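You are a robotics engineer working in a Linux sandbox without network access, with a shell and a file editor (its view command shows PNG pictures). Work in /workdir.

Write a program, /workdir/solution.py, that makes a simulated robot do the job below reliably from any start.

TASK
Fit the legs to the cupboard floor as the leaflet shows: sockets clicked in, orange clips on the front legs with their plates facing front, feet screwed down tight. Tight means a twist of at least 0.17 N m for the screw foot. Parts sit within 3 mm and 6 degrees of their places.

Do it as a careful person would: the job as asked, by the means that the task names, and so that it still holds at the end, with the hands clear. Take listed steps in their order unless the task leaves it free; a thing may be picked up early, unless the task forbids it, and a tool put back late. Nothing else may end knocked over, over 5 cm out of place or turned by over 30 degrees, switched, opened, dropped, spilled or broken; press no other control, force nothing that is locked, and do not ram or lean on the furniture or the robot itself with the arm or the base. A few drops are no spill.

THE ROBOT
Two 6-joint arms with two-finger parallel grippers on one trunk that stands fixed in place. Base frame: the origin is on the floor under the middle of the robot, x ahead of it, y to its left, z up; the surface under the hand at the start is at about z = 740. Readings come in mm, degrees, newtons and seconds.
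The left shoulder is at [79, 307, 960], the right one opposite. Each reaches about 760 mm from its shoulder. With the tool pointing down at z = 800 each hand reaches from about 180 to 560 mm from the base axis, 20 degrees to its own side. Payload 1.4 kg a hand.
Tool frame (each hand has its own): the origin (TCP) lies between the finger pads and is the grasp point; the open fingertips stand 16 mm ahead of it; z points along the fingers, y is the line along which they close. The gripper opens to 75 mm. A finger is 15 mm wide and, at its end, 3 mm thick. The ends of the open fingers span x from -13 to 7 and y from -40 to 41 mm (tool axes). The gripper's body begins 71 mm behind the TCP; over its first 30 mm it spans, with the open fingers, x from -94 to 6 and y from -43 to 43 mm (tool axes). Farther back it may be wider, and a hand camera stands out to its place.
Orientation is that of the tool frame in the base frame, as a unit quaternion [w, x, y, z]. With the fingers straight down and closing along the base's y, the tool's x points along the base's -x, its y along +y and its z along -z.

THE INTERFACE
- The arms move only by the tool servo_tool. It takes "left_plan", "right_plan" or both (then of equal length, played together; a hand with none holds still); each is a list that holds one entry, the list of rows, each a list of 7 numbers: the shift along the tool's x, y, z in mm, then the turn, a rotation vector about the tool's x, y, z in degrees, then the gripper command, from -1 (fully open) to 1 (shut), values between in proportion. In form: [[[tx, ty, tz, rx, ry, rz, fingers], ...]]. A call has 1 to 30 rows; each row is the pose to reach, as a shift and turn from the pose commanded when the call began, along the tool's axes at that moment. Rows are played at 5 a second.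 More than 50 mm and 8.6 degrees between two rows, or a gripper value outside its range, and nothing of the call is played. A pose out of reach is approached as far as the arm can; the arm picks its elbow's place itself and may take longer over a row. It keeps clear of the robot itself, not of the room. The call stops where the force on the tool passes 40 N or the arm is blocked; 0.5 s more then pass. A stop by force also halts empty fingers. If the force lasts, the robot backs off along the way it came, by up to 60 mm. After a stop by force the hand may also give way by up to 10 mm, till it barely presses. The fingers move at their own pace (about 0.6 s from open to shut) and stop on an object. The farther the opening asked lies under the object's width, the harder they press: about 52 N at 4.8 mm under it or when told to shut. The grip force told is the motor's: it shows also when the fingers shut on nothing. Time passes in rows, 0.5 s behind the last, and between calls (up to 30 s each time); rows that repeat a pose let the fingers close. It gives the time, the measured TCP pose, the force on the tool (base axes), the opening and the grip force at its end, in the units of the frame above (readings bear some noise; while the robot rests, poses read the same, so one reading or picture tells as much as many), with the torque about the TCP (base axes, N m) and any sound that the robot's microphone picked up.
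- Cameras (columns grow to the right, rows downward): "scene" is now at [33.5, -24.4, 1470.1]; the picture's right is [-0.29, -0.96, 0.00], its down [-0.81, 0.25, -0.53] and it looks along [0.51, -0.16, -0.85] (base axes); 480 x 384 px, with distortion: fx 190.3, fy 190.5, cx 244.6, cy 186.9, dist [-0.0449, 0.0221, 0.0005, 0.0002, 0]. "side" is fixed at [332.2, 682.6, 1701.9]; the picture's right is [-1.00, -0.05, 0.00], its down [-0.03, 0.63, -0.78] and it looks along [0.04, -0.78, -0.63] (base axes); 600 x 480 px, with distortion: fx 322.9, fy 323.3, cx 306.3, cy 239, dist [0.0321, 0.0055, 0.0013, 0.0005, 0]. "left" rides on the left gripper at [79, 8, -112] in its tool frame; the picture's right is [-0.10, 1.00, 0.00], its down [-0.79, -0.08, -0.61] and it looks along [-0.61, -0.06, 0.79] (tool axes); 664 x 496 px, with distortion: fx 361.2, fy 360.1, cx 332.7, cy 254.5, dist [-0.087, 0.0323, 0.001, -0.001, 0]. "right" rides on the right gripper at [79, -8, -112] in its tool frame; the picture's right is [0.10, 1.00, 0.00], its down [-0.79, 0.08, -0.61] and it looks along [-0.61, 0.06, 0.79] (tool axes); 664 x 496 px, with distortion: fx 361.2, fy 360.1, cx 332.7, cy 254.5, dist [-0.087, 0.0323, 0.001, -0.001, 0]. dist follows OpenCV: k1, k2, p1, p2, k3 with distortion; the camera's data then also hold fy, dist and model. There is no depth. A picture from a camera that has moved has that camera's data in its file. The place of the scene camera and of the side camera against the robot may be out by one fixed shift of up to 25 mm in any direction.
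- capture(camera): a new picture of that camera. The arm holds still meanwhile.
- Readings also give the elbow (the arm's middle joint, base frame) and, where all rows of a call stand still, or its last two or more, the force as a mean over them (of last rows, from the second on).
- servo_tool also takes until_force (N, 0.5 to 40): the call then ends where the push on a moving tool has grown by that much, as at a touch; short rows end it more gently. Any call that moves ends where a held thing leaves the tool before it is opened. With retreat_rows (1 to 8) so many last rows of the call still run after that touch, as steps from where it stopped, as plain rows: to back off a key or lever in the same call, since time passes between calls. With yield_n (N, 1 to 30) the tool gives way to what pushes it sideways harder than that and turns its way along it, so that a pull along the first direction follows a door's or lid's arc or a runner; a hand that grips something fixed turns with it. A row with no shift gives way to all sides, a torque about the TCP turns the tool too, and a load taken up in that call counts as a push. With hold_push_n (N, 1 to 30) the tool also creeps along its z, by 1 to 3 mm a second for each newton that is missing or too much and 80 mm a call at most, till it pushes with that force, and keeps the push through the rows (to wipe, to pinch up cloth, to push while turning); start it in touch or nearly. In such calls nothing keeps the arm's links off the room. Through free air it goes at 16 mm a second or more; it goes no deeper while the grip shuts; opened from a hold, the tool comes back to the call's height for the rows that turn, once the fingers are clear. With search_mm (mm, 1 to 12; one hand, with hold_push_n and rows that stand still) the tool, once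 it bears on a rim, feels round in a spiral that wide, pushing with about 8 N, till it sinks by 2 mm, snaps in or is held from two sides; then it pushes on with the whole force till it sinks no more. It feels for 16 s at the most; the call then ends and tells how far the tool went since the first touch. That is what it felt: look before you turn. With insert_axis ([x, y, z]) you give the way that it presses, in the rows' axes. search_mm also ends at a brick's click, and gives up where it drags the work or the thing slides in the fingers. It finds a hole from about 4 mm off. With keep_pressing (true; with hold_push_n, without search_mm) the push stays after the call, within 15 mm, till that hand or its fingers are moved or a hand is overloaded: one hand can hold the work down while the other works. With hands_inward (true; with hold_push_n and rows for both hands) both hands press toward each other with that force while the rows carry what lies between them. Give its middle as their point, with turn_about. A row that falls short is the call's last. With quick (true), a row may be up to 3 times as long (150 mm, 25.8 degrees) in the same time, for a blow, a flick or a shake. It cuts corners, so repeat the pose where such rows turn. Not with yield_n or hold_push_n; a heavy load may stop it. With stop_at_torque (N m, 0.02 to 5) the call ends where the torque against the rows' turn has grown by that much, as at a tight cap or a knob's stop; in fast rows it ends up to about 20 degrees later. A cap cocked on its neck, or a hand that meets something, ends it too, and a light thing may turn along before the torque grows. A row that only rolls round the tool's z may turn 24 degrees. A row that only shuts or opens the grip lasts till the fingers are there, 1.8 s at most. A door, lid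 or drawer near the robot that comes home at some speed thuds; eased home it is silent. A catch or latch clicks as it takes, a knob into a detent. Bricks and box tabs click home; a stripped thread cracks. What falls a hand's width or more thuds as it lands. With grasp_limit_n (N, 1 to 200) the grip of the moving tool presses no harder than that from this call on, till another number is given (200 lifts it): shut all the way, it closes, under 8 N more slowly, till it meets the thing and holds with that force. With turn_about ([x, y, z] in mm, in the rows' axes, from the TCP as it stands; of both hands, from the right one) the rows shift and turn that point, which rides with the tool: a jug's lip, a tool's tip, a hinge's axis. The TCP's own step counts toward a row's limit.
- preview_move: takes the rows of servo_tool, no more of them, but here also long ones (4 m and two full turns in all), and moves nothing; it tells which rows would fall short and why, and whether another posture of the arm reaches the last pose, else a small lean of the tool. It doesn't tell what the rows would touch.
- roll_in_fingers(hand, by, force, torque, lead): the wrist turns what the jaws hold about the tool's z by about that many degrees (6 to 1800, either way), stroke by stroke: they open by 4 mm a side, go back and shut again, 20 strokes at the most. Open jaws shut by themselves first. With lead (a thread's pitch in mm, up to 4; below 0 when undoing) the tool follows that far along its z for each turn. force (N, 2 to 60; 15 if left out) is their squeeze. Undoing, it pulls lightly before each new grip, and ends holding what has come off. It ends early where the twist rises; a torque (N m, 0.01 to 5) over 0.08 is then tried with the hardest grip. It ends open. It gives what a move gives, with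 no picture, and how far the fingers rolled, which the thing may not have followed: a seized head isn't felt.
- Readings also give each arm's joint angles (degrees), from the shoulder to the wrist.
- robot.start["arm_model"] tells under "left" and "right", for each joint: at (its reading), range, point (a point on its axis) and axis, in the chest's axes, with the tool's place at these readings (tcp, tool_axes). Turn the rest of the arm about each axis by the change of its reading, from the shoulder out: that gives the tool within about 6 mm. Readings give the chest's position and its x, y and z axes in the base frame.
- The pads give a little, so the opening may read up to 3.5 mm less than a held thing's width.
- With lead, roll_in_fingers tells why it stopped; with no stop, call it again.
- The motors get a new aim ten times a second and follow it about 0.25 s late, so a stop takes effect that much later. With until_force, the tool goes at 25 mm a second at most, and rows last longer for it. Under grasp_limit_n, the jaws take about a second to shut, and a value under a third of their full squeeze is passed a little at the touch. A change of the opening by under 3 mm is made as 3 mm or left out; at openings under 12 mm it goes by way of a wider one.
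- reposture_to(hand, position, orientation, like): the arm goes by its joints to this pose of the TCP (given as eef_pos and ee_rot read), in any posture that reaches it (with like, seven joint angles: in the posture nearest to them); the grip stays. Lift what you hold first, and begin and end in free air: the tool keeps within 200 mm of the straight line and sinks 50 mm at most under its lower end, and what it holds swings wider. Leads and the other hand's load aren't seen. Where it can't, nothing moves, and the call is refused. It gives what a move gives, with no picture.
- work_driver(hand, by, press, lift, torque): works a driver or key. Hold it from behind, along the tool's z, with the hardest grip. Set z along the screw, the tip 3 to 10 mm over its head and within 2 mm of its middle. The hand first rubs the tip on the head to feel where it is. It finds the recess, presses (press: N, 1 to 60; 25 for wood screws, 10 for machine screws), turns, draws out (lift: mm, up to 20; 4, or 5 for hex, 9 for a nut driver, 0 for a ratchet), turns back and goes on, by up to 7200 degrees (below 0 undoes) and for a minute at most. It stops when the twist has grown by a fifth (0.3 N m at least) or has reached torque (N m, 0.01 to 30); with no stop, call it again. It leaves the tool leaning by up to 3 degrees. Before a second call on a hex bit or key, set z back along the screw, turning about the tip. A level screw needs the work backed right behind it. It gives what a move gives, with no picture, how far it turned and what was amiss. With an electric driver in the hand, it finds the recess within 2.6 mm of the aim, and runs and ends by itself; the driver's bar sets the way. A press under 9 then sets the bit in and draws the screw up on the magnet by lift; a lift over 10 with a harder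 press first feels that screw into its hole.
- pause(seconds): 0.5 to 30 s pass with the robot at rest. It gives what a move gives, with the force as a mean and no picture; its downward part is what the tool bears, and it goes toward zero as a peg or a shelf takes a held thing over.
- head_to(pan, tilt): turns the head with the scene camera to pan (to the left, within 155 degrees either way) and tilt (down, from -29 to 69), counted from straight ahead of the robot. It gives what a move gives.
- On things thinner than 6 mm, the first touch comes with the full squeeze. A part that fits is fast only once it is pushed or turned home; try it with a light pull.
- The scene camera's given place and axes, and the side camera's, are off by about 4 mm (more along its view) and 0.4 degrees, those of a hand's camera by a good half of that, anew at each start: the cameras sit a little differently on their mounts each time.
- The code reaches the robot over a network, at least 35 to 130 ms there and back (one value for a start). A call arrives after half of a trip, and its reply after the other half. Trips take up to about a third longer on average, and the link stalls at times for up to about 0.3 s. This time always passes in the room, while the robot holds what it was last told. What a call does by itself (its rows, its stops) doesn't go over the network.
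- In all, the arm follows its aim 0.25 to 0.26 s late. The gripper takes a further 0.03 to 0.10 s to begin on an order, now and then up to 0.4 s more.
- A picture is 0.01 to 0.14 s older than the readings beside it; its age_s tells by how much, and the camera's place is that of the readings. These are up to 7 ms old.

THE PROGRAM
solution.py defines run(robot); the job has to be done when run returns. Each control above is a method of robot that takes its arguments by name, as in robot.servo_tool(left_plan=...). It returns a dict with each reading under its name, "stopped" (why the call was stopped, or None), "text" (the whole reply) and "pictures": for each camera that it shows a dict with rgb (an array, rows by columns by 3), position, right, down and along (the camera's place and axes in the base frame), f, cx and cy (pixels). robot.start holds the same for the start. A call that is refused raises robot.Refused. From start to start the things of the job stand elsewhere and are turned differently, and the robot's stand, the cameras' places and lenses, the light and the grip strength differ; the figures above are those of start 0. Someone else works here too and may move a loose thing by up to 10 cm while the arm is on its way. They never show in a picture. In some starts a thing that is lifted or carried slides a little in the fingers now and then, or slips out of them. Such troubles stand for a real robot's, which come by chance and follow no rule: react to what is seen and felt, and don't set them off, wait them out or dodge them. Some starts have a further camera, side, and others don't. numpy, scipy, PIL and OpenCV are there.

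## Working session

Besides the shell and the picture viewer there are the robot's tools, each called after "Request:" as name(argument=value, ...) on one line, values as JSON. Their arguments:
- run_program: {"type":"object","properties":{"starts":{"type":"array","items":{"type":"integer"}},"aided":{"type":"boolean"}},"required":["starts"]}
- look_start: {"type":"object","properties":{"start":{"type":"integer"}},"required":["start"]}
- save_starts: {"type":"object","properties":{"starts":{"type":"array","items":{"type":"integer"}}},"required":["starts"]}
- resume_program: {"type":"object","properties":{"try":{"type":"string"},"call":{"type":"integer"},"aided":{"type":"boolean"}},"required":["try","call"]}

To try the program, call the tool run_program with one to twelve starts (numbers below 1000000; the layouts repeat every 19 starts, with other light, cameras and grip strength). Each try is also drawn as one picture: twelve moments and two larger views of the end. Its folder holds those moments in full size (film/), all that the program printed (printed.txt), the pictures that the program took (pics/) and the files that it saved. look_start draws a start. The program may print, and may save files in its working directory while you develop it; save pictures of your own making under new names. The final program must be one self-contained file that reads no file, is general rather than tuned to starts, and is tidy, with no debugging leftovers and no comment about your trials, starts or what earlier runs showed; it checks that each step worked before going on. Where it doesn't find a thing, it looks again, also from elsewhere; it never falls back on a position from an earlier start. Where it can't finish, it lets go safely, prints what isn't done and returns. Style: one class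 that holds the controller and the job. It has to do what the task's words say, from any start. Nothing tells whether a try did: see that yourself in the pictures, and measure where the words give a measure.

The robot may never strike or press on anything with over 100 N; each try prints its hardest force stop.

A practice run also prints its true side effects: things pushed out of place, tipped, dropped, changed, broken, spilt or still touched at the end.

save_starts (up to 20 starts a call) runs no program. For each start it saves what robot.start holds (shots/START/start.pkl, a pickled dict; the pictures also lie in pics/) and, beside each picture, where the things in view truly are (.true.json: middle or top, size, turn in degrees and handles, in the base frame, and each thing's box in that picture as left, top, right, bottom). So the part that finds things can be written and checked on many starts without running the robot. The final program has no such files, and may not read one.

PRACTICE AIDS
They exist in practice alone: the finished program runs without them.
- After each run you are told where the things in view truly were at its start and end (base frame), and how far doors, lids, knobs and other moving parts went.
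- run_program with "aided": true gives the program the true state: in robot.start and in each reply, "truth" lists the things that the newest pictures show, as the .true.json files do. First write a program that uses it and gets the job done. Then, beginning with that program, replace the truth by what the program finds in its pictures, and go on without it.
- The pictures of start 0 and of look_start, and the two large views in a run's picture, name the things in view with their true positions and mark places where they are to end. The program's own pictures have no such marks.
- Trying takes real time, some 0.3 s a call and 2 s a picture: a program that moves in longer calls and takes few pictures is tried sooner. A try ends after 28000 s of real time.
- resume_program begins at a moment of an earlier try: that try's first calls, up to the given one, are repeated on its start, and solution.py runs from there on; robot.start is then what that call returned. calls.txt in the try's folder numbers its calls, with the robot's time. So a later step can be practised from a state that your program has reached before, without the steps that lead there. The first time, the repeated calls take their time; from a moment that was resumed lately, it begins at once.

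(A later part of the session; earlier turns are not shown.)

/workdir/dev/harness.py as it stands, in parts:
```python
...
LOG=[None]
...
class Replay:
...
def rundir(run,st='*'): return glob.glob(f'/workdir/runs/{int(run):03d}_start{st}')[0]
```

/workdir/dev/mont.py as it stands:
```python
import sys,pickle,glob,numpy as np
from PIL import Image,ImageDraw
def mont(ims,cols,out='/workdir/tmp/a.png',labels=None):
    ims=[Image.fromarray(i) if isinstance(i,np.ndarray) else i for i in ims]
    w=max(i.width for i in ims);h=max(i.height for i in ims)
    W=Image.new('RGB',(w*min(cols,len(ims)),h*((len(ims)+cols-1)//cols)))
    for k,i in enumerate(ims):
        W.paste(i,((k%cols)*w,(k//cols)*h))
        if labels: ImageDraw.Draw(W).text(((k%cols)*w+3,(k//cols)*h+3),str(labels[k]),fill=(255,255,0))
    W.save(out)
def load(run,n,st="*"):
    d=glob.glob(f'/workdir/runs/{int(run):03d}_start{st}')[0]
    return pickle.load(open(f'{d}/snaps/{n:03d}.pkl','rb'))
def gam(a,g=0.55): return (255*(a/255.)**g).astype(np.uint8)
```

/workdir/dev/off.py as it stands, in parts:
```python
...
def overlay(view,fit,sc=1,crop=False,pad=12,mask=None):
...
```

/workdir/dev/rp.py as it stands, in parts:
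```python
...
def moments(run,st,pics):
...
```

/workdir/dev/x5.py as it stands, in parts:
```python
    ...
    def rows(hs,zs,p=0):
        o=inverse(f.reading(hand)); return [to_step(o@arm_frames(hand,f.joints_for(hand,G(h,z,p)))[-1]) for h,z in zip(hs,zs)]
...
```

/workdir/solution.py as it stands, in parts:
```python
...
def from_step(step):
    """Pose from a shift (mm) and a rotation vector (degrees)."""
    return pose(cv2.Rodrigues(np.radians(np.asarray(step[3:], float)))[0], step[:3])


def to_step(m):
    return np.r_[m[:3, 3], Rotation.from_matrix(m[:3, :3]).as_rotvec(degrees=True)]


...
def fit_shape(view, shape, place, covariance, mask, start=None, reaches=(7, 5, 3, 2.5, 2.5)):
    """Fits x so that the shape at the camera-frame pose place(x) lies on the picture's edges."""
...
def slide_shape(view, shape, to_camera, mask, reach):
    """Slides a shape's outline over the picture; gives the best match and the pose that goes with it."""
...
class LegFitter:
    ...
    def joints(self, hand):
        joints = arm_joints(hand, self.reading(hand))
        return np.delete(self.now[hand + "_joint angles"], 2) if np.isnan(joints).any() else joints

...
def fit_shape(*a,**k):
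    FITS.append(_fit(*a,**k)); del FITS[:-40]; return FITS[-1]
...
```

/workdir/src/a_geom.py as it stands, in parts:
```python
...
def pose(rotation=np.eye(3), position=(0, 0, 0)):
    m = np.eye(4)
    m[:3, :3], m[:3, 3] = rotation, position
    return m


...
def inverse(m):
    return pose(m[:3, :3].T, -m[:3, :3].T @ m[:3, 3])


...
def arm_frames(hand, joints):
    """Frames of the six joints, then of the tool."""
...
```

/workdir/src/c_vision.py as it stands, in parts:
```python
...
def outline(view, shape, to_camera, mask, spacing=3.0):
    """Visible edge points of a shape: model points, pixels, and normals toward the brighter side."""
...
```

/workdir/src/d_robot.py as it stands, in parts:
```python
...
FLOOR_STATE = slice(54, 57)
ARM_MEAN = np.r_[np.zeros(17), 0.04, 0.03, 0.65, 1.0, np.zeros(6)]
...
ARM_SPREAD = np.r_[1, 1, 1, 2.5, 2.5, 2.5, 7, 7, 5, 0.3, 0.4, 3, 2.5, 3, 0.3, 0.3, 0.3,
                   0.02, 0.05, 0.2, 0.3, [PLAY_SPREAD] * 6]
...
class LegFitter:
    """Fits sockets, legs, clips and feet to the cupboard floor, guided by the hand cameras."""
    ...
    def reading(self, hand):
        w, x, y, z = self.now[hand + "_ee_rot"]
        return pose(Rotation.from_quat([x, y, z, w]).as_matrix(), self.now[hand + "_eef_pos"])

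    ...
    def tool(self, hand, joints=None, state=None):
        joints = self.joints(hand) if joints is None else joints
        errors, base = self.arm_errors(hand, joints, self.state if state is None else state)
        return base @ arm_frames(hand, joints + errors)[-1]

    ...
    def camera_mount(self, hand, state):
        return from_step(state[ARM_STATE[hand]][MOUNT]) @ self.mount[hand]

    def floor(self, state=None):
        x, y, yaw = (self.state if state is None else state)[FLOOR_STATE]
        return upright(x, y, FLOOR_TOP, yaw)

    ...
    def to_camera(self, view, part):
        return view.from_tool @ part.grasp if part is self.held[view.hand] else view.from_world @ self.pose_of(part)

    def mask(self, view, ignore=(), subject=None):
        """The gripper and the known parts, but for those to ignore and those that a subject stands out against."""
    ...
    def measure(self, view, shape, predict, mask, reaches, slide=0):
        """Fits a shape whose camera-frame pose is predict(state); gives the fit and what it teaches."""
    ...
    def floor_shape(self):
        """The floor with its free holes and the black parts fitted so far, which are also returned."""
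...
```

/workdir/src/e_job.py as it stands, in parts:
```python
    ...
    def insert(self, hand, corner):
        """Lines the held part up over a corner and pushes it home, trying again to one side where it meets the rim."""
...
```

```bash
cd /workdir; grep -B14 -A22 -m1 "SETBACK a socket slipped" runs/016_start8/log.txt | cut -c1-190; echo; grep -B3 -m1 "SETBACK a leg" runs/016_start1/log.txt | cut -c1-170;  grep -B8 -m1 "SETBACK the fingers" runs/016_start8/log.txt | cut -c1-170; grep -B3 -m1 "SETBACK a foot is not" runs/016_start8/log.txt | cut -c1-170; grep -B12 -m1 "SETBACK the cup" runs/016_start13/log.txt | cut -c1-170
```

```text
   held p22 True sup 0.99/1 n 186 [ 0.1  0.  -0.1 -0.  -0.  -0.   0.1]
   measure p22 l sup 0.85 n 248 surprise 3.1 [ 0.9 -0.7  0.2  0.  -0.1 -0.1]
   settle True [ 0.1  0.1 -0.5] [-0.1  0.2 -0.3] rel [-0.2 -0.  11.6] yaw 0.2 tilt 0.3 # 63
  #64 t=96.2 servo l {'until_force': 22} F [5.1, -1.9, 2.0] Tz -0.05 w 36.5 55.6 | heard: snap stopped in row 10 (left hand): the force on the tool changed by as much as was asked; the comma
  PUSH 22 rel [ 0.3 -1.8  0.9] yaw -0.3 tilt 1.4 snap # 64
   measure p23 l sup 0.93 n 239 surprise 1.8 [-0.3 -0.1  0.9  0.   0.   0.1]
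  INSPECT p23 socket 1 True sup 0.99 n 200 [ 0.2 -1.   1.1 -0.4 -0.   0. ] z 1.1 yaw -0.2 true ([230.0, -68.0, 766.0], 3.0, 1) -87.0
CHECKPOINT 67 98.7 socket [0, 2, 3]
PLAN socket [514.3 247.7] left -15.0 20.0 -> 2 cost 1.1 1.1s
   locate p24 socket sup 0.99 n 198 [-0.7 -2.3 -0.4] -0.4 true ([514.0, 250.0, 757.0], -87.0, 0)
   settle True [-0.8 -0.2 -1.3] [-0.   0.1 -0.1]  # 72
  #73 t=109.5 servo l {'grasp_limit_n': 200} F [0.5, 0.4, 0.5] Tz 0.01 w 36.5 56.4 | 
   held p25 True sup 0.89/1 n 177 [-0.4 -0.2 -0.5  0.   0.6 -0.  -0.1]
PICKED left socket w 36.5 # 75 110.8
SETBACK a socket slipped out of the fingers # 76 p 25 114.0
  #77 t=114.4 servo l {} F [-0.5, 0.6, -1.5] Tz -0.02 w 0.0 43.0 | stopped in row 1 (left hand): the held thing left the tool; the commanded pose is now the measured one
CHECKPOINT 77 114.4 socket [0, 2, 3]
   measure p26 l sup 0.93 n 435 surprise 1.7 [ 0.3 -0.3  0.7 -0.1  0.  -0.1]
FOUND socket [([379.0, 145.0], 92, 0.96)] 0.2s
PLAN socket [378.8 145.3] left -90.0 -10.0 -> 0 cost 4.9 1.1s
   locate p27 socket sup 1.00 n 196 [-0.4  0.4  0.8] -0.1 true ([380.0, 149.0, 775.0], -87.0, 0)
   settle True [-0.6  0.2 -0.1] [0.  0.  0.5]  # 85
  #86 t=127.3 servo l {'grasp_limit_n': 200} F [2.0, -0.5, 0.2] Tz 0.03 w 36.5 55.7 | 
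   held p28 True sup 0.99/1 n 184 [ 0.4 -0.2 -0.4 -0.8  0.1 -0.1 -0.1]
PICKED left socket w 36.5 # 88 128.6
   held p29 True sup 0.95/1 n 184 [ 0.2  0.1 -0.  -0.  -0.3 -0.   0.1]
   measure p29 l sup 0.92 n 327 surprise 2.1 [-0.6  0.1  0.4 -0.1  0.  -0. ]
   settle True [-0.2  0.3 -0.2] [-0.4 -0.2 -0. ] rel [-0.5 -0.1 14.8] yaw -0.0 tilt 0.4 # 92
   held p30 True sup 0.97/1 n 184 [ 0.  -0.  -0.1 -0.   0.1 -0.  -0.1]
   measure p30 l sup 0.86 n 280 surprise 2.4 [-0.4  0.2 -0.1 -0.1  0.1  0.1]
   settle True [ 0.2 -0.1  0. ] [ 0.2  0.2 -0.1] rel [ 0.2  0.1 12. ] yaw 0.1 tilt 0.3 # 96
  #97 t=140.6 servo l {'until_force': 22} F [0.7, 0.4, 0.5] Tz -0.01 w 36.7 55.7 | stopped in row 5 (left hand): the force on the tool changed by as much as was asked; the commanded pose now
  PUSH 22 rel [ 0.5 -1.8 10.3] yaw 0.1 tilt 0.7 snap # 97
   settle True [-0.1  0.4  0.4] [ 0.1 -0.4  0. ] rel [-0.7  0.2 12.4] yaw 0.0 tilt 0.4 # 101
  #102 t=145.2 servo l {'until_force': 22} F [3.2, -0.3, 1.4] Tz -0.02 w 36.7 56.1 | stopped in row 5 (left hand): the force on the tool changed by as much as was asked; the commanded pose n
  PUSH 22 rel [-1.2 -2.1 11. ] yaw 0.0 tilt 0.1 snap # 102
   settle True [ 0.1 -0.1 -0.1] [-0.   0.2  0.2] rel [ 0.5 -0.8 11.9] yaw -0.2 tilt 0.2 # 105

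CHECKPOINT 212 281.2 leg [0]
PLAN leg [ 191.7 -137.8] right 0.0 5.0 -> 0 cost 2.7 0.5s
   locate p57 leg sup 0.46 n 115 [ 1.  -1.8  0.3] 36.0 true ([193.0, -142.0, 786.0], -55.0, 0)
SETBACK a leg is not where it was # 215 p 57 288.8
PLAN leg [ 205.3 -227.6] right 7.5 5.0 -> 1 cost 2.8 0.4s
   locate p61 leg sup 0.96 n 108 [ 2.3 -0.4 -0.4] 9.3 true ([215.0, -224.0, 786.0], -80.0, 0)
  #246 t=321.6 servo r {} F [0.3, 0.6, 1.3] Tz 0.03 w 56.6 0.0 | right hand out of reach, approached as far as the arm can: row 1 (row 1: the arm would meet the robot's b
  #247 t=322.4 servo r {} F [-0.4, 1.0, 0.7] Tz -0.04 w 56.6 0.0 | right hand out of reach, approached as far as the arm can: row 1 (row 1: the arm would meet the robot's
  #248 t=323.2 servo r {} F [0.0, -0.1, 0.0] Tz 0.01 w 56.6 0.1 | right hand out of reach, approached as far as the arm can: row 1 (row 1: the arm would meet the robot's 
  #249 t=324.0 servo r {} F [-0.5, 1.7, 1.1] Tz -0.01 w 56.6 0.1 | right hand out of reach, approached as far as the arm can: row 1 (row 1: the arm would meet the robot's
  #250 t=324.8 servo r {} F [-0.7, -0.6, -0.1] Tz 0.04 w 56.6 0.1 | right hand out of reach, approached as far as the arm can: row 1 (row 1: the arm would meet the robot'
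   settle False [-1.2 -0.1 65.4] [ 0.1  0.1 -0.2]  # 250
SETBACK the fingers did not get round a leg # 250 p 61 324.8
CHECKPOINT 634 917.3 foot [0]
PLAN foot [178.6 316.5] left -7.5 -20.0 -> 0 cost 9.3 0.4s
   locate p130 foot sup 0.53 n 110 [-1.4 -3.2  0.7] -0.0 true ([178.0, 315.0, 756.0], -78.0, 0)
SETBACK a foot is not where it was # 638 p 130 925.1
  #296 t=382.6 servo l {'until_force': 8} F [-4.3, 2.6, -1.1] Tz 0.02 w 48.5 50.0 | stopped in row 5 (left hand): the force on the tool changed by as much as was asked; t
  PUSH 8 rel [-0.2 -0.4 16.4] yaw 0.2 tilt 0.1 snap # 296
   measure p81 l sup 0.96 n 457 surprise 1.5 [-0.1  0.3  0.5  0.  -0.  -0.1]
  INSPECT p81 foot 2 True sup 0.90 n 114 [-0.  -0.4  0.4  0.7 -0.4  0. ] z 16.1 yaw 0.0 true ([517.0, 25.0, 864.0], 39.0, 0) -92.0
STROKES (2, 'left') left 30.0 37.5 -97.5
   measure p82 l sup 0.34 n 210 surprise 2.4 [ 2.2 -0.9 -1.  -0.1 -0.2 -0. ]
   measure p82 l sup 0.50 n 268 surprise 7.1 [ 7.7 15.2  7.9  1.1 -0.6  0.3]
   measure p83 l sup 0.97 n 507 surprise 1.4 [ 0.7  0.5  1.  -0.  -0.1  0.1]
   measure p83 l sup 0.30 n 455 surprise 1.3 [ 1.5 -0.6  0.5  0.  -0.1  5.2]
   measure p83 l sup 0.31 n 556 surprise 1.8 [-9.6 -8.1  0.8 -0.1 -0.2  0.1]
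   measure p83 l sup 0.28 n 468 surprise 0.9 [-1.   0.4  1.   0.1 -0.2  0.1]
   measure p83 l sup 0.26 n 395 surprise 0.9 [ 2.9 -6.7  1.2  0.1 -0.1  0. ]
SETBACK the cupboard floor was not where it had been # 304 p 83 391.4
```

```bash
cd /workdir; python3 - <<'EOF'
import sys; sys.path.insert(0,'dev')
from mont import *
import pickle
fs=['runs/016_start13/ov/82floor.jpg','runs/016_start1/ov/57loc.jpg','runs/016_start8/ov/130loc.jpg']
ims=[Image.open(f) for f in fs]+[Image.open(sorted(glob.glob('runs/016_start1/pics/*.png'))[0]).resize((1,1))]
mont(ims[:3],3)
f=open('runs/016_start8/calls.pkl','rb');n=0;seen=set()
for st in (8,2):
  f=open(f'runs/016_start{st}/calls.pkl','rb')
  while True:
    try: name,k,o=pickle.load(f)
    except EOFError: break
    if isinstance(o,dict) and 'out of reach' in o.get('text',''):
        l=[x for x in o['text'].split('\n') if 'out of reach' in x][0]
        key=l[l.index('(row')+8:][:60]
        if key not in seen: seen.add(key); print(st,l[:420])
EOF
```

```text
8 right hand out of reach, approached as far as the arm can: row 1 (row 1: the arm would meet the robot's body; short by 3.0 mm and 0.0 degrees)
8 right hand out of reach, approached as far as the arm can: row 1 (row 1: the arm would meet the robot's body; short by 11.0 mm and 0.0 degrees)
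8 left hand out of reach, approached as far as the arm can: row 5 (row 5: the arm would meet the robot's body; short by 4.0 mm and 3.0 degrees)
8 left hand out of reach, approached as far as the arm can: row 1 (row 1: the arm would meet the robot's body; short by 9.0 mm and 6.0 degrees)
8 left hand out of reach, approached as far as the arm can: row 1 (row 1: the arm would meet the robot's body; short by 8.0 mm and 6.0 degrees)
8 left hand out of reach, approached as far as the arm can: row 1 (row 1: the arm would meet the robot's body; short by 8.0 mm and 7.0 degrees)
8 left hand out of reach, approached as far as the arm can: row 1 (row 1: the arm would meet the robot's body; short by 9.0 mm and 7.0 degrees)
8 left hand out of reach, approached as far as the arm can: row 1 (row 1: the arm would meet the robot's body; short by 6.0 mm and 6.0 degrees)
8 left hand out of reach, approached as far as the arm can: row 8 (row 8: the arm would meet the robot's body; short by 8.0 mm and 0.0 degrees)
8 left hand out of reach, approached as far as the arm can: row 1 (row 1: the arm would meet the robot's body; short by 12.0 mm and 0.0 degrees)
8 left hand out of reach, approached as far as the arm can: row 2 (row 2: the arm would meet the robot's body; short by 3.0 mm and 6.0 degrees)
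8 left hand out of reach, approached as far as the arm can: row 5 (row 5: the arm would meet the robot's body; short by 6.0 mm and 5.0 degrees)
8 left hand out of reach, approached as far as the arm can: row 1 (row 1: the arm would meet the robot's body; short by 7.0 mm and 6.0 degrees)
8 left hand out of reach, approached as far as the arm can: row 1 (row 1: the arm would meet the robot's body; short by 6.0 mm and 7.0 degrees)
8 left hand out of reach, approached as far as the arm can: row 8 (row 8: the arm would meet the robot's body; short by 4.0 mm and 0.0 degrees)
8 left hand out of reach, approached as far as the arm can: row 5 (row 5: the arm would meet the robot's body; short by 5.0 mm and 4.0 degrees)
8 left hand out of reach, approached as far as the arm can: row 8 (row 8: the arm would meet the robot's body; short by 6.0 mm and 0.0 degrees)
8 left hand out of reach, approached as far as the arm can: row 14 (row 14: the arm would meet the robot's body; short by 10.0 mm and 0.0 degrees)
2 right hand out of reach, approached as far as the arm can: row 11 (row 11: the arm would meet the robot's body; short by 15.0 mm and 1.0 degrees)
2 right hand out of reach, approached as far as the arm can: row 1 (row 1: the arm would meet the robot's body; short by 29.0 mm and 1.0 degrees)
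2 right hand out of reach, approached as far as the arm can: row 1 (row 1: the arm would meet the robot's body; short by 10.0 mm and 4.0 degrees)
2 right hand out of reach, approached as far as the arm can: row 1 (row 1: the arm would meet the robot's body; short by 11.0 mm and 4.0 degrees)
```

View /workdir/tmp/a.png

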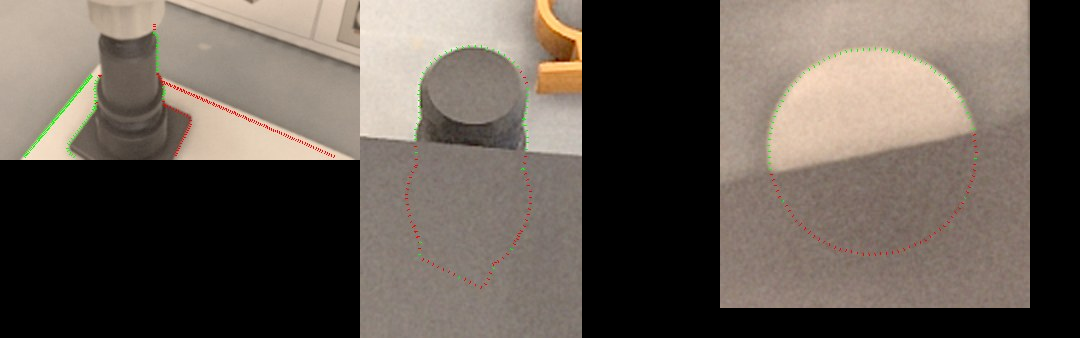

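```bash
cd /workdir; cat > tmp/t13.py <<'EOF'
exec(open('/workdir/dev/rp.py').read())
ims=[]
for f,v in moments(16,13,[82]):
    sh,shown=f.floor_shape(); m=f.mask(v,shown)
    fit=f.measure(v,sh,lambda state: inverse(f.tool(v.hand, v.joints, state) @ f.camera_mount(v.hand, state)) @ f.floor(state),m,(7,5,3,2.5),20)
    print(fit.support,fit.x,fit.surprise,f.state[FLOOR_STATE])
    p,px,n=outline(v,sh,v.from_world@f.floor(),m)
    ims.append(overlay(v,Record(pixels=px,normals=n,on_edge=np.ones(len(px),bool)),mask=m)); ims.append(overlay(v,fit))
mont(ims,2)
EOF
python3 tmp/t13.py; grep -B40 -m1 "SETBACK the foot would" runs/016_start11/log.txt | grep -E "PUSH|held|measure" | cut -c1-120;  grep -A3 "PLAN foot" runs/016_start11/log.txt | tail -9 | cut -c1-130
```

```text
0.35398230088495575 [ 3.9  2.8  1.8  0.5 -0.5  0.1] 3.5662262163705223 [425.2 -72.9 -91.5]
  PUSH 8 rel [ 1.4  1.7 25.3] yaw -0.2 tilt 0.4 snap # 721
  PUSH 8 rel [ 2.2 -2.  24.6] yaw -0.0 tilt 0.1 snap # 725
   held p151 True sup 0.90/1 n 78 [-0.1  0.   0.2 -0.1  0.1  0.1  0.1]
   measure p151 l sup 0.94 n 99 surprise 0.7 [ 0.4 -0.4  0.1 -0.  -0.  -0. ]
  PUSH 8 rel [ 2.9 -2.8 24.9] yaw 0.1 tilt 2.0 snap # 734
  PUSH 8 rel [-0.3 -3.7 25.7] yaw -0.1 tilt 0.2 snap # 738
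  PUSH 8 rel [ 2.9 -0.  25.5] yaw -0.2 tilt 0.1 snap # 742
   held p152 True sup 0.88/1 n 78 [-0.1  0.   0.2 -0.  -0.   0.  -0. ]
   measure p152 l sup 0.92 n 101 surprise 1.1 [ 0.6 -0.3  0.3 -0.  -0.1 -0.1]
  PUSH 8 rel [ 1.3  2.1 24.3] yaw 0.2 tilt 0.5 snap # 749
  PUSH 8 rel [-3.7  1.4 21. ] yaw 0.0 tilt 0.5 snap # 755
  PUSH 8 rel [ 1.3 -2.2 24.8] yaw 0.1 tilt 0.1 snap # 762
   held p153 True sup 0.91/1 n 78 [-0.   0.   0.  -0.   0.   0.   0.1]
   measure p153 l sup 0.94 n 108 surprise 1.3 [ 0.2  0.8 -0.4  0.1  0.   0. ]
  PUSH 8 rel [ 3.5  2.3 24.3] yaw -0.3 tilt 0.3 snap # 773
  PUSH 8 rel [ 2.8 -0.6 25.2] yaw 0.1 tilt 1.5 snap # 781
  PUSH 8 rel [-1.8 -2.  25.1] yaw -0.2 tilt 0.2 snap # 785
PLAN foot [677.9 254.4] left -7.5 40.0 -> 1 cost 4.6 0.1s
   locate p145 foot sup 0.96 n 105 [10.1 18.2  3.3] -0.0 true ([672.0, 277.0, 756.0], -58.0, 0)
   locate p146 foot sup 0.99 n 116 [-3.1  0.   0.2] 0.0 true ([672.0, 277.0, 756.0], -58.0, 0)
   settle True [ 0.  -0.2  1.7] [-0.  0.  0.]  # 684
--
PLAN foot [241.1  -3.6] right 127.5 50.0 -> 1 cost 11.9 0.3s
   locate p155 foot sup 0.81 n 108 [ 1.1 -2.8  1. ] 0.0 true ([232.0, -5.0, 756.0], -139.0, 0)
   settle True [-0.   0.4 -0.4] [ 0.2 -0.1 -0.1]  # 802
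  #803 t=1065.2 servo r {'grasp_limit_n': 200} F [0.4, 0.7, 0.3] Tz -0.04 w 48.6 50.2 | 
```

View /workdir/tmp/a.png

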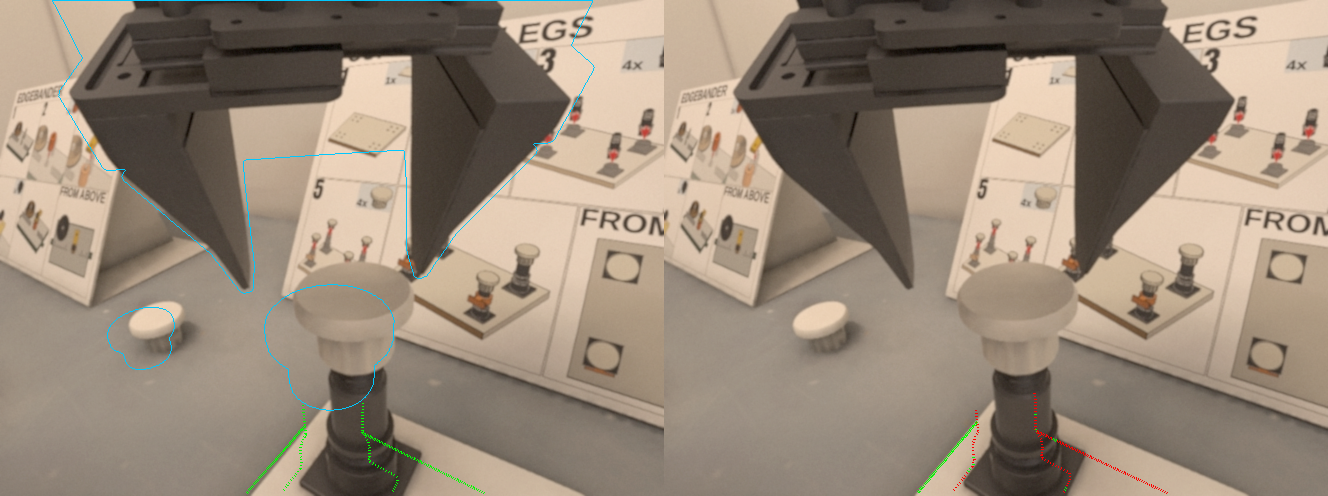

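```bash
cd /workdir; cat > tmp/t14.py <<'EOF'
exec(open('/workdir/dev/rp.py').read())
# collects (hand, joints, reading joints, floor in camera) from a replayed try, with a wide search
def collect(run,st):
    d=rundir(run,st); os.chdir('/workdir/tmp/rp')
    G={}; exec(open(d+'/solution.py').read(),G); out=[]; harness.LOG[0]=open('log.txt','w')
    R=Replay(d); R.base=0; G['Rec']=lambda r:r; G['save']=lambda *a,**k:None; G['print']=lambda *a:None; G['checkpoint']=lambda *a:None; L=G['LegFitter']; ph=L.photograph
    prev={}
    sv=L.servo
    def servo(f,h,*a,**k):
        j=f.joints(h); r=sv(f,h,*a,**k); dj=f.joints(h)-j; prev[h]=np.where(abs(dj)>.15,np.sign(dj),prev.get(h,np.zeros(6))); return r
    L.servo=servo
    def photograph(f,h):
        v=ph(f,h)
        if f.floor_known:
            sh,shown=f.floor_shape(); m=f.mask(v,shown); E=v.from_world@f.floor()
            cov=np.diag([6,6,6,1.5,1.5,1.5])**2; best=None
            for s in (0,40):
                B=slide_shape(v,sh,E,m,s)[1] if s else E
                fit=fit_shape(v,sh,lambda x:from_step(x)@B,cov,m,None,(9,6,4,3,2.5,2.5))
                if best is None or fit.support>best.support+.05: best=fit
                if best.support>.85: break
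            if best.support>.75 and best.count>150:
                out.append(dict(pic=R.pics,hand=h,joints=v.joints,raw=np.array(f.now[h+'_joint angles']),T=best.to_camera,cov=best.covariance,E=E,dirs=prev.get(h),mount=f.mount[h],state=f.state.copy(),held=f.held[h] is not None,sup=best.support))
        return v
    L.photograph=photograph
    try: G['run'](R)
    except Replay.End: pass
    pickle.dump(out,open(f'/workdir/tmp/cal_{run}_{st}.pkl','wb')); sys.stderr.write(f'{st} {len(out)} of {R.pics}\n')
for st in sys.argv[1:]: collect(16,int(st))
EOF
export OMP_NUM_THREADS=1; (python3 tmp/t14.py 13 2 8 & python3 tmp/t14.py 11 16 1; wait)
cat > tmp/t15.py <<'EOF'
exec(open('/workdir/dev/off.py').read())
for st in (13,2,8,11,16):
  for r in pickle.load(open(f'/workdir/tmp/cal_16_{st}.pkl','rb')):
    d=to_step(r['T']@inverse(r['E']))
    if r['pic']>20 and np.linalg.norm(d[3:])>1.1: print(st,r['pic'],r['hand'][0],r['joints'].round(),d,round(r['sup'],2))
EOF
python3 tmp/t15.py | head -50
```

```text
13 90 l [ 36.  62.  27.  79. 117.  73.] [-3.6  7.6  0.6 -0.7 -0.4 -1.4] 0.98
11 35 r [ 49.  18.  79.  71. 100.  41.] [ 9.6  1.8  0.8  0.1  1.8 -1.1] 1.0
11 51 r [34. 44. 70. 35. 94.  9.] [-0.4  0.8  3.   0.   1.2 -0.2] 0.94
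16 66 r [11. 51. 57. 44. 90. -2.] [ 3.   3.6 -1.9  0.7 -0.8 -0.6] 0.96
16 67 r [11. 51. 57. 43. 90. -3.] [ 1.6  4.2 -2.6  0.6 -1.1 -0.5] 0.9311 135 of 174
13 131 of 153
16 157 of 185
2 112 of 140
1 61 of 82
8 113 of 160
```

```bash
cd /workdir; cat > tmp/t13.py <<'EOF'
exec(open('/workdir/dev/rp.py').read())
for n,(f,v) in zip([81,82,84,86,88,90,91],moments(16,13,[81,82,84,86,88,90,91])):
    h=v.hand; print(n,v.joints,f.now[h+'_joint angles'],f.now[h+'_contact_force'],f.state[:6],f.state[21:27])
    sh,shown=f.floor_shape(); m=f.mask(v,shown); E=v.from_world@f.floor()
    out=[]
    for rx,ry in itertools.product(range(-6,7,2),repeat=2):
        B=from_step([0,0,0,rx,ry,0])@E
        out.append(fit_shape(v,sh,lambda x:from_step(x)@B,np.diag([6,6,6,1.5,1.5,1.5])**2,m,None,(9,6,4,3,2.5,2.5)))
    b=max(out,key=lambda o:o.support); print('    ',round(b.support,2),b.count,to_step(b.to_camera@inverse(E)))
EOF
python3 tmp/t13.py; sed -n '/CHECKPOINT 304/,/p91/p' runs/016_start13/log.txt | grep -v "sup 0.[0-4]" | tail -22 | cut -c1-170
```

```text
81 [31.4 45.7 60.5 46.2 88.8  1.2] [31.4, 45.7, 0.0, 60.5, 46.2, 88.8, 1.2] [-0.9, 2.0, -2.0] [-0.4  0.1  0.   2.5  0.4 -2.4] [-0.  -0.  -0.  -0.   0.  -0.1]
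     0.96 459 [ 0.4  0.8 -0.1  0.  -0.   0. ]
82 [ 36.2  62.   24.9  79.7 117.4  73. ] [36.2, 62.1, 0.0, 24.7, 79.9, 117.4, 73.1] [-3.4, 2.8, -0.8] [-0.4  0.1 -0.   2.5  0.4 -2.4] [-0.  0.  0. -0.  0. -0.]
     0.99 269 [-6.1 10.6 -1.7 -1.  -0.9 -2.1]
84 [ 36.3  62.5  24.5  79.9 117.4  73.2] [36.3, 62.5, 0.0, 24.6, 79.8, 117.4, 73.2] [-5.6, 4.8, -1.7] [-0.4  0.1  0.   2.5  0.4 -2.4] [ 0.  0.  0. -0.  0. -0.]
     0.98 298 [-6.1 10.9 -2.1 -1.2 -0.9 -2.4]
86 [ 36.4  63.1  24.1  80.3 117.3  72.9] [36.4, 63.3, 0.0, 23.6, 80.6, 117.4, 73.0] [-0.3, 0.4, -1.5] [-0.4  0.1  0.   2.5  0.4 -2.4] [ 0.  0.  0. -0.  0.  0.]
     0.98 318 [-5.5 11.6 -1.1 -1.1 -1.  -2.3]
88 [ 36.4  62.4  24.2  79.8 117.2  73. ] [36.5, 62.9, 0.0, 23.1, 80.5, 117.3, 73.1] [-4.9, 2.9, 0.0] [-0.4  0.1  0.   2.5  0.4 -2.4] [-0.  0.  0. -0. -0.  0.]
     0.99 303 [-6.8 15.1 -1.5 -1.4 -1.3 -3.1]
90 [ 36.3  61.6  27.   78.9 117.1  72.9] [36.3, 62.0, 0.0, 26.4, 79.2, 117.1, 73.0] [0.9, -0.3, -2.3] [-0.4  0.1  0.   2.5  0.4 -2.4] [-0.  0.  0. -0. -0.  0.]
     1.0 307 [-3.5  7.5  0.4 -0.7 -0.4 -1.4]
91 [ 36.1  60.6  33.9  72.6 118.   73.8] [36.1, 60.5, 0.0, 34.1, 72.5, 118.0, 73.8] [-7.2, 5.5, -1.2] [-0.3 -0.   0.1  2.5  0.4 -2.4] [ 0.   0.4  0.   0.  -0.  -0.1]
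     0.97 320 [ 2.5 -4.7  1.3  0.3  0.4  0.6]
CHECKPOINT 304 391.4 foot [0, 1, 2, 3]
STROKES (2, None) left 30.0 37.5 -97.5
   measure p85 l sup 0.96 n 504 surprise 1.2 [ 0.9  0.1  1.4  0.1 -0.1  0. ]
SETBACK the cupboard floor was not where it had been # 308 p 85 398.0
CHECKPOINT 308 398.0 foot [0, 1, 2, 3]
STROKES (2, None) left 30.0 37.5 -97.5
   measure p86 l sup 0.51 n 311 surprise 9.0 [ 8.2 13.7 10.3  1.4 -0.6  0.3]
   measure p87 l sup 0.97 n 540 surprise 1.1 [10.2  0.3  1.   0.1 -0.  -0.1]
SETBACK the cupboard floor was not where it had been # 312 p 87 404.9
CHECKPOINT 312 404.9 foot [0, 1, 2, 3]
STROKES (2, None) left 30.0 37.5 -97.5
   measure p89 l sup 0.97 n 535 surprise 0.9 [10.1  0.1  0.4  0.  -0.  -0.1]
SETBACK the cupboard floor was not where it had been # 316 p 89 411.9
CHECKPOINT 316 411.9 foot [0, 1, 2, 3]
STROKES (2, None) left 30.0 37.5 -97.5
   measure p90 l sup 1.00 n 307 surprise 6.6 [ 4.4 10.3  7.7  1.2 -0.8  0.3]
   settle True [ 0.9  0.1 -0.3] [-0.2 -0.2 -0.2]  # 321
```

```bash
cd /workdir; cat > tmp/t16.py <<'EOF'
exec(open('/workdir/dev/off.py').read())
for st in (13,11,2):
    f=open(f'runs/016_start{st}/calls.pkl','rb'); S=pickle.load(f)[2]; L=LegFitter(Record(start=S)); n=0; D=[]
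    while True:
        try: name,k,o=pickle.load(f)
        except EOFError: break
        if name!='capture':
            if isinstance(o,dict): L.now.update(o); last=o
            continue
        n+=1; h=k['camera']; p=o['pictures'][h]
        if n==1 and st==13: print(o.keys(),p.keys())
        cam=pose(Rotation.from_matrix(np.c_[p['right'],p['down'],p['along']]).as_matrix(),p['position'])
        d=to_step(inverse(L.reading(h)@L.mount[h])@cam); D.append(np.linalg.norm(d[:3]))
        if D[-1]>1.5: print(st,n,d,p.get('age_s'),L.joints(h).round())
    print(np.percentile(D,[50,75,90,97]))
EOF
python3 tmp/t16.py
```

```text
dict_keys(['stopped', 'text', 'taken', 'truth', 'pictures']) dict_keys(['position', 'right', 'down', 'along', 'f', 'cx', 'cy', 'fy', 'dist', 'model', 'age_s'])
13 15 [-0.6  1.1  0.9  0.1  0.1 -0.1] 0.028 [-24.   6. 107.  61.  60. -80.]
13 37 [-0.6  1.4  1.1  0.   0.  -0.1] 0.04 [ 51.  39.  90.  50.  94. -65.]
13 39 [-0.1  1.5  0.9  0.1 -0.  -0.1] 0.017 [ 50.  39.  91.  49.  93. -65.]
13 91 [ 0.2  1.3 -0.9 -0.1 -0.  -0.1] 0.043 [ 36.  61.  34.  73. 118.  74.]
[0.6 0.9 1.1 1.4]
11 11 [ 0.9  0.8  1.4  0.  -0.3  0.1] 0.04 [ 45.  22.  81.  72.  88. -30.]
11 70 [ 1.   1.1  0.8  0.  -0.1  0.1] 0.042 [ 63.  50.  62.  50.  79. -23.]
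11 154 [0.4 0.8 1.4 0.1 0.  0. ] 0.034 [ 49.  17. 140.  -6.  63. -36.]
[0.7 0.9 1.1 1.4]
2 11 [-1.  -0.9 -0.9  0.   0.1  0.1] 0.026 [ 45.  22.  82.  71.  86. -30.]
2 14 [-0.7  1.1  0.7  0.1  0.2 -0.1] 0.053 [ 17.  32.  64.  70. 103.  44.]
2 16 [-1.  -0.9 -1.2  0.2  0.1 -0. ] 0.041 [ -2.  24.  78.  77.  99. -92.]
2 34 [-0.6 -0.8 -1.2  0.1  0.1  0.1] 0.047 [-14.  -5. 118.  66.  89. -75.]
2 92 [-1.2 -0.1 -1.1  0.1  0.1  0.2] 0.051 [ 58.  13. 108.  39.  87.  -3.]
2 96 [-0.8  1.2  0.4  0.1  0.   0. ] 0.037 [ 52.  21. 102.  57.  88.  96.]
2 98 [-1.4  1.2 -0.2 -0.1 -0.  -0.1] 0.055 [ 52.  21. 102.  56.  88.  96.]
[0.6 1.  1.4 1.6]
```

```bash
cd /workdir; cat > tmp/t15.py <<'EOF'
exec(open('/workdir/dev/off.py').read())
from scipy.optimize import least_squares
# batch fit of the arm model per start and hand, residuals against joint angles
for st in (13,2,8,11,16):
  D=pickle.load(open(f'/workdir/tmp/cal_16_{st}.pkl','rb'))
  f=LegFitter(Record(start=pickle.load(open(f'/workdir/runs/016_start{st}/calls.pkl','rb'))[2]))
  idx=np.r_[0:21,27:48,54:57]; x0=np.r_[ARM_MEAN,ARM_MEAN,D[-1]['state'][54:]]; sd=np.r_[ARM_SPREAD,ARM_SPREAD,20,20,5][idx]
  D=[r for r in D if r['pic']>10 or r['hand']=='right']
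  def err(x,r):
    s=x0.copy(); s[idx]+=x*sd; h=r['hand']
    return to_step(r['T']@inverse(inverse(f.tool(h,r['joints'],s)@f.camera_mount(h,s))@f.floor(s)))
  W=[np.linalg.inv(np.linalg.cholesky(r['cov']+np.diag([.8]*3+[.15]*3)**2)) for r in D]
  o=least_squares(lambda x:np.concatenate([x]+[w@err(x,r) for w,r in zip(W,D)]),np.zeros(len(idx)),loss='soft_l1',max_nfev=8)
  s=x0.copy(); s[idx]+=o.x*sd; print(st,s[:21],'\n  ',s[27:48],s[54:])
  E=np.array([err(o.x,r) for r in D]); print('  rms',np.sqrt((E**2).mean(0)).round(2).tolist())
  for r,e in zip(D,E):
    if r['joints'][2]<36 or np.linalg.norm(e[3:])>.8: print('    ',r['pic'],r['hand'][0],r['joints'].round(),e)
EOF
OMP_NUM_THREADS=1 python3 tmp/t15.py | cut -c1-150 | head -70
```

```text
13 [-0.4  0.2  0.2  1.8  0.8 -2.7  1.5  1.1 -0.6  0.1 -0.2 -0.2  1.   1.1  0.  -0.   0.   0.   0.   0.6  1. ] 
   [-0.1 -0.3 -0.  -0.2 -1.9 -0.1 -1.5 -1.2  0.8 -0.  -0.1  0.5 -0.1 -0.1 -0.  -0.1 -0.   0.   0.   0.6  1. ] [425.3 -71.6 -91.4]
  rms [1.05, 1.43, 1.12, 0.21, 0.19, 0.22]
     90 l [ 36.  62.  27.  79. 117.  73.] [-4.3  7.4  0.4 -0.6 -0.4 -1.2]
     91 l [ 36.  61.  34.  73. 118.  74.] [-1.4  0.4  2.6  0.1  0.4  0.2]
     106 l [59. 48. 58. 40. 87. -1.] [-1.1 -0.3 -0.2 -0.3  0.7 -0.2]
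2 [ 0.1 -0.2  0.2  0.2  1.4  0.7 -2.5  1.4 -0.9  0.1 -0.3 -0.9  1.6  0.8 -0.1 -0.1 -0.   0.   0.   0.6  1. ] 
   [-0.4 -0.2  0.3  0.3 -1.7  1.6  2.4 -1.5  0.9 -0.1 -0.4  1.3 -1.4 -0.9 -0.  -0.   0.   0.   0.   0.6  1. ] [ 324.5 -105.4  -85.8]
  rms [1.35, 1.06, 0.92, 0.28, 0.2, 0.23]
     2 r [ 45.  23.  81.  71.  89. -29.] [-3.  -1.5 -0.1 -0.6  0.6  0.3]
     6 r [-23.   6. 107.  62.  62. -82.] [-0.7  0.3 -0.8  0.8  0.1  0. ]
     46 r [ 59.  46.  86.  26.  88. -10.] [-2.3  1.5  1.8 -0.4  0.4  0.6]
     53 l [48. 45. 90. 56. 76. 48.] [-2.6 -0.5 -1.5 -0.5  0.6  0.4]
     67 r [ 58.  14. 115.  32.  85. -20.] [-1.2  0.2 -0.3 -0.7  0.2  0.3]
     74 r [  3.  -3. 138.  55.  95. -21.] [-3.2  2.1  0.8  0.6  0.4 -0.5]
     75 r [  2.   8. 145.  37.  96. -21.] [-2.   2.9  1.5  0.7  0.5 -0.1]
8 [ 0.3 -0.2  0.1  0.2 -1.7  1.1 -1.1  0.3  0.2  0.2 -0.6 -3.6  1.1 -0.2 -0.1 -0.  -0.   0.   0.   0.6  1. ] 
   [ 0.1  0.   0.3  2.2  2.4 -1.2  1.2  0.  -0.5 -0.1 -0.7  0.7 -0.1  0.8 -0.2 -0.3 -0.   0.   0.   0.6  1. ] [294.4  34.7 -88.1]
  rms [0.92, 0.92, 0.72, 0.17, 0.17, 0.15]
     50 l [ 67.  50.  72.  39.  83. -22.] [-4.7 -2.6  2.7 -0.5  0.8  0.2]
11 [ 0.4 -0.7 -0.5 -4.8  3.1  4.5 -5.  -2.4 -1.3  0.  -0.1  0.3 -0.2  0.3 -0.  -0.1 -0.1  0.   0.   0.6  1. ] 
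   [-0.7 -0.  -0.2  0.5  0.1 -0.   5.   2.1  1.  -0.  -0.1 -1.1 -0.3  0.1  0.   0.   0.   0.   0.   0.6  1. ] [462.5  23.8   6.4]
  rms [2.84, 1.52, 1.56, 0.33, 0.25, 0.32]
     6 r [-23.   7. 107.  62.  61. -82.] [-2.4  0.5 -3.6  1.  -0.  -0.2]
     15 l [-23.   6. 107.  62.  60. -82.] [-3.4 -0.3 -8.1  0.1  1.1  1.2]
     18 l [  2.  -9. 114.  81.  87.  30.] [-3.8 -3.6 -3.8 -0.8  0.  -0.5]
     19 l [  4.  51.  72.  36.  83. -13.] [ 3.6 -1.6 -2.2 -0.8  0.3  0.5]
     25 l [  4.  38.  93.  33.  84. -13.] [ 2.7 -1.  -2.1 -0.6  0.2  0.5]
     27 l [  3.  44.  92.  29.  84. -14.] [ 4.  -1.  -2.  -0.6  0.4  0.4]
     85 r [ 21.  67.  24.  68.  54. -60.] [-0.6 -0.9  2.3  0.3  0.4  0.2]
     86 r [ 21.  67.  27.  66.  54. -60.] [-0.6 -1.3  2.4  0.1  0.4 -0. ]
     87 r [ 21.  68.  25.  67.  54. -59.] [-1.3 -0.8  1.3  0.2  0.4  0. ]
     127 l [ -1.   9. 140.  16.  87.  -5.] [-2.7 -1.5  0.6 -0.8  0.4  0.4]
16 [ 0.5 -0.5  0.1  2.1  1.9  3.6 -3.6  2.2  2.4 -0.  -0.2  4.9  0.9 -2.7  0.  -0.1 -0.1  0.   0.   0.6  1. ] 
   [-0.4 -0.   0.2  2.5 -2.5 -1.7  3.9 -2.5  0.6 -0.  -0.2 -2.3  0.8  1.3 -0.2 -0.1 -0.   0.   0.   0.6  1. ] [469.1  26.1 -92.5]
  rms [1.09, 1.31, 1.18, 0.27, 0.22, 0.16]
     50 r [64. 70. 42. 34. 98. 11.] [-1.1  1.6  0.7  0.2  0.8  0.5]
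     66 r [11. 51. 57. 44. 90. -2.] [ 3.5  2.7 -0.8  0.9 -0.6 -0.6]
     67 r [11. 51. 57. 43. 90. -3.] [ 2.1  3.2 -1.6  0.9 -0.9 -0.5]
     115 l [ 24.  62.  33.  71. 116.  64.] [-0.2  1.4  0.5  0.  -0.1 -0.1]
     168 l [37. 53. 56. 23. 86. -6.] [-2.2  5.2  1.7  1.  -0.6  0.1]
     169 l [37. 53. 57. 23. 86. -5.] [ 0.5  5.6  2.4  1.1 -0.6 -0. ]
```

```bash
cd /workdir; cat > tmp/t16.py <<'EOF'
exec(open('/workdir/dev/off.py').read())
np.set_printoptions(precision=2)
M=[]
for st in range(19):
    L=LegFitter(Record(start=pickle.load(open(f'shots/{st}/start.pkl','rb')))); M.append(np.r_[L.mount['left'][:3,3],L.mount['right'][:3,3]])
print('mount at rest',np.mean(M,0),np.std(M,0))
for st in (13,2):
    f=open(f'runs/016_start{st}/calls.pkl','rb'); S=pickle.load(f)[2]; L=LegFitter(Record(start=S)); AB=[];AC=[];BC=[];idle=[];mv=[]
    while True:
        try: name,k,o=pickle.load(f)
        except EOFError: break
        if name!='capture':
            if isinstance(o,dict):
                h='left' if 'left_plan' in k else 'right'; oth='right' if h=='left' else 'left'; a=L.reading(oth)[:3,3]; b=L.reading(h)[:3,3]; rows=np.array(k[h+'_plan'][0]); R0=L.reading(h)[:3,:3]
                L.now.update(o); idle.append(L.reading(oth)[:3,3]-a); step=R0@(rows[-1,:3]-(rows[-2,:3] if len(rows)>1 else 0))
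            continue
        h=k['camera']; p=o['pictures'][h]
        cam=pose(Rotation.from_matrix(np.c_[p['right'],p['down'],p['along']]).as_matrix(),p['position'])
        A=L.reading(h); B=arm_frames(h,np.delete(L.now[h+'_joint angles'],2))[-1]; C=cam@inverse(L.mount[h])
        AB.append((A-B)[:3,3]);AC.append((C-A)[:3,3]);BC.append((C-B)[:3,3]); mv.append(step)
    AB,AC,BC,mv=map(np.array,(AB,AC,BC,mv))
    print('A-B',AB.mean(0),AB.std(0),'C-A',AC.mean(0),AC.std(0),'C-B',BC.mean(0),BC.std(0),'idle',np.percentile(np.abs(idle),[50,90,99]))
    u=mv/(np.linalg.norm(mv,axis=1,keepdims=True)+1e-9); big=np.linalg.norm(mv,axis=1)>5
    print('along last step',(AC*u).sum(1)[big].mean(),(AC*u).sum(1)[big].std(),'small steps',np.linalg.norm(AC[~big],axis=1).mean(),'big',np.linalg.norm(AC[big],axis=1).mean())
EOF
python3 tmp/t16.py
```

```text
mount at rest [  79.8     7.85 -112.47   79.49   -7.74 -111.77] [0.86 0.93 0.26 0.25 0.21 0.22]
A-B [-0.01  0.03 -0.02] [0.23 0.23 0.29] C-A [-0.12 -0.18  0.1 ] [0.36 0.38 0.36] C-B [-0.13 -0.15  0.08] [0.42 0.44 0.41] idle [0.   0.1  0.13]
along last step 0.031700604989558706 0.3545188945991722 small steps 0.5655730570916716 big 0.6258090541089885
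A-B [ 0.01 -0.03 -0.01] [0.27 0.23 0.26] C-A [-0.1   0.03  0.14] [0.59 0.36 0.27] C-B [-0.09  0.    0.14] [0.61 0.4  0.34] idle [0.  0.1 0.2]
along last step -0.009452329193998455 0.3357887841174783 small steps 0.6748388665408627 big 0.6207811902592617
```

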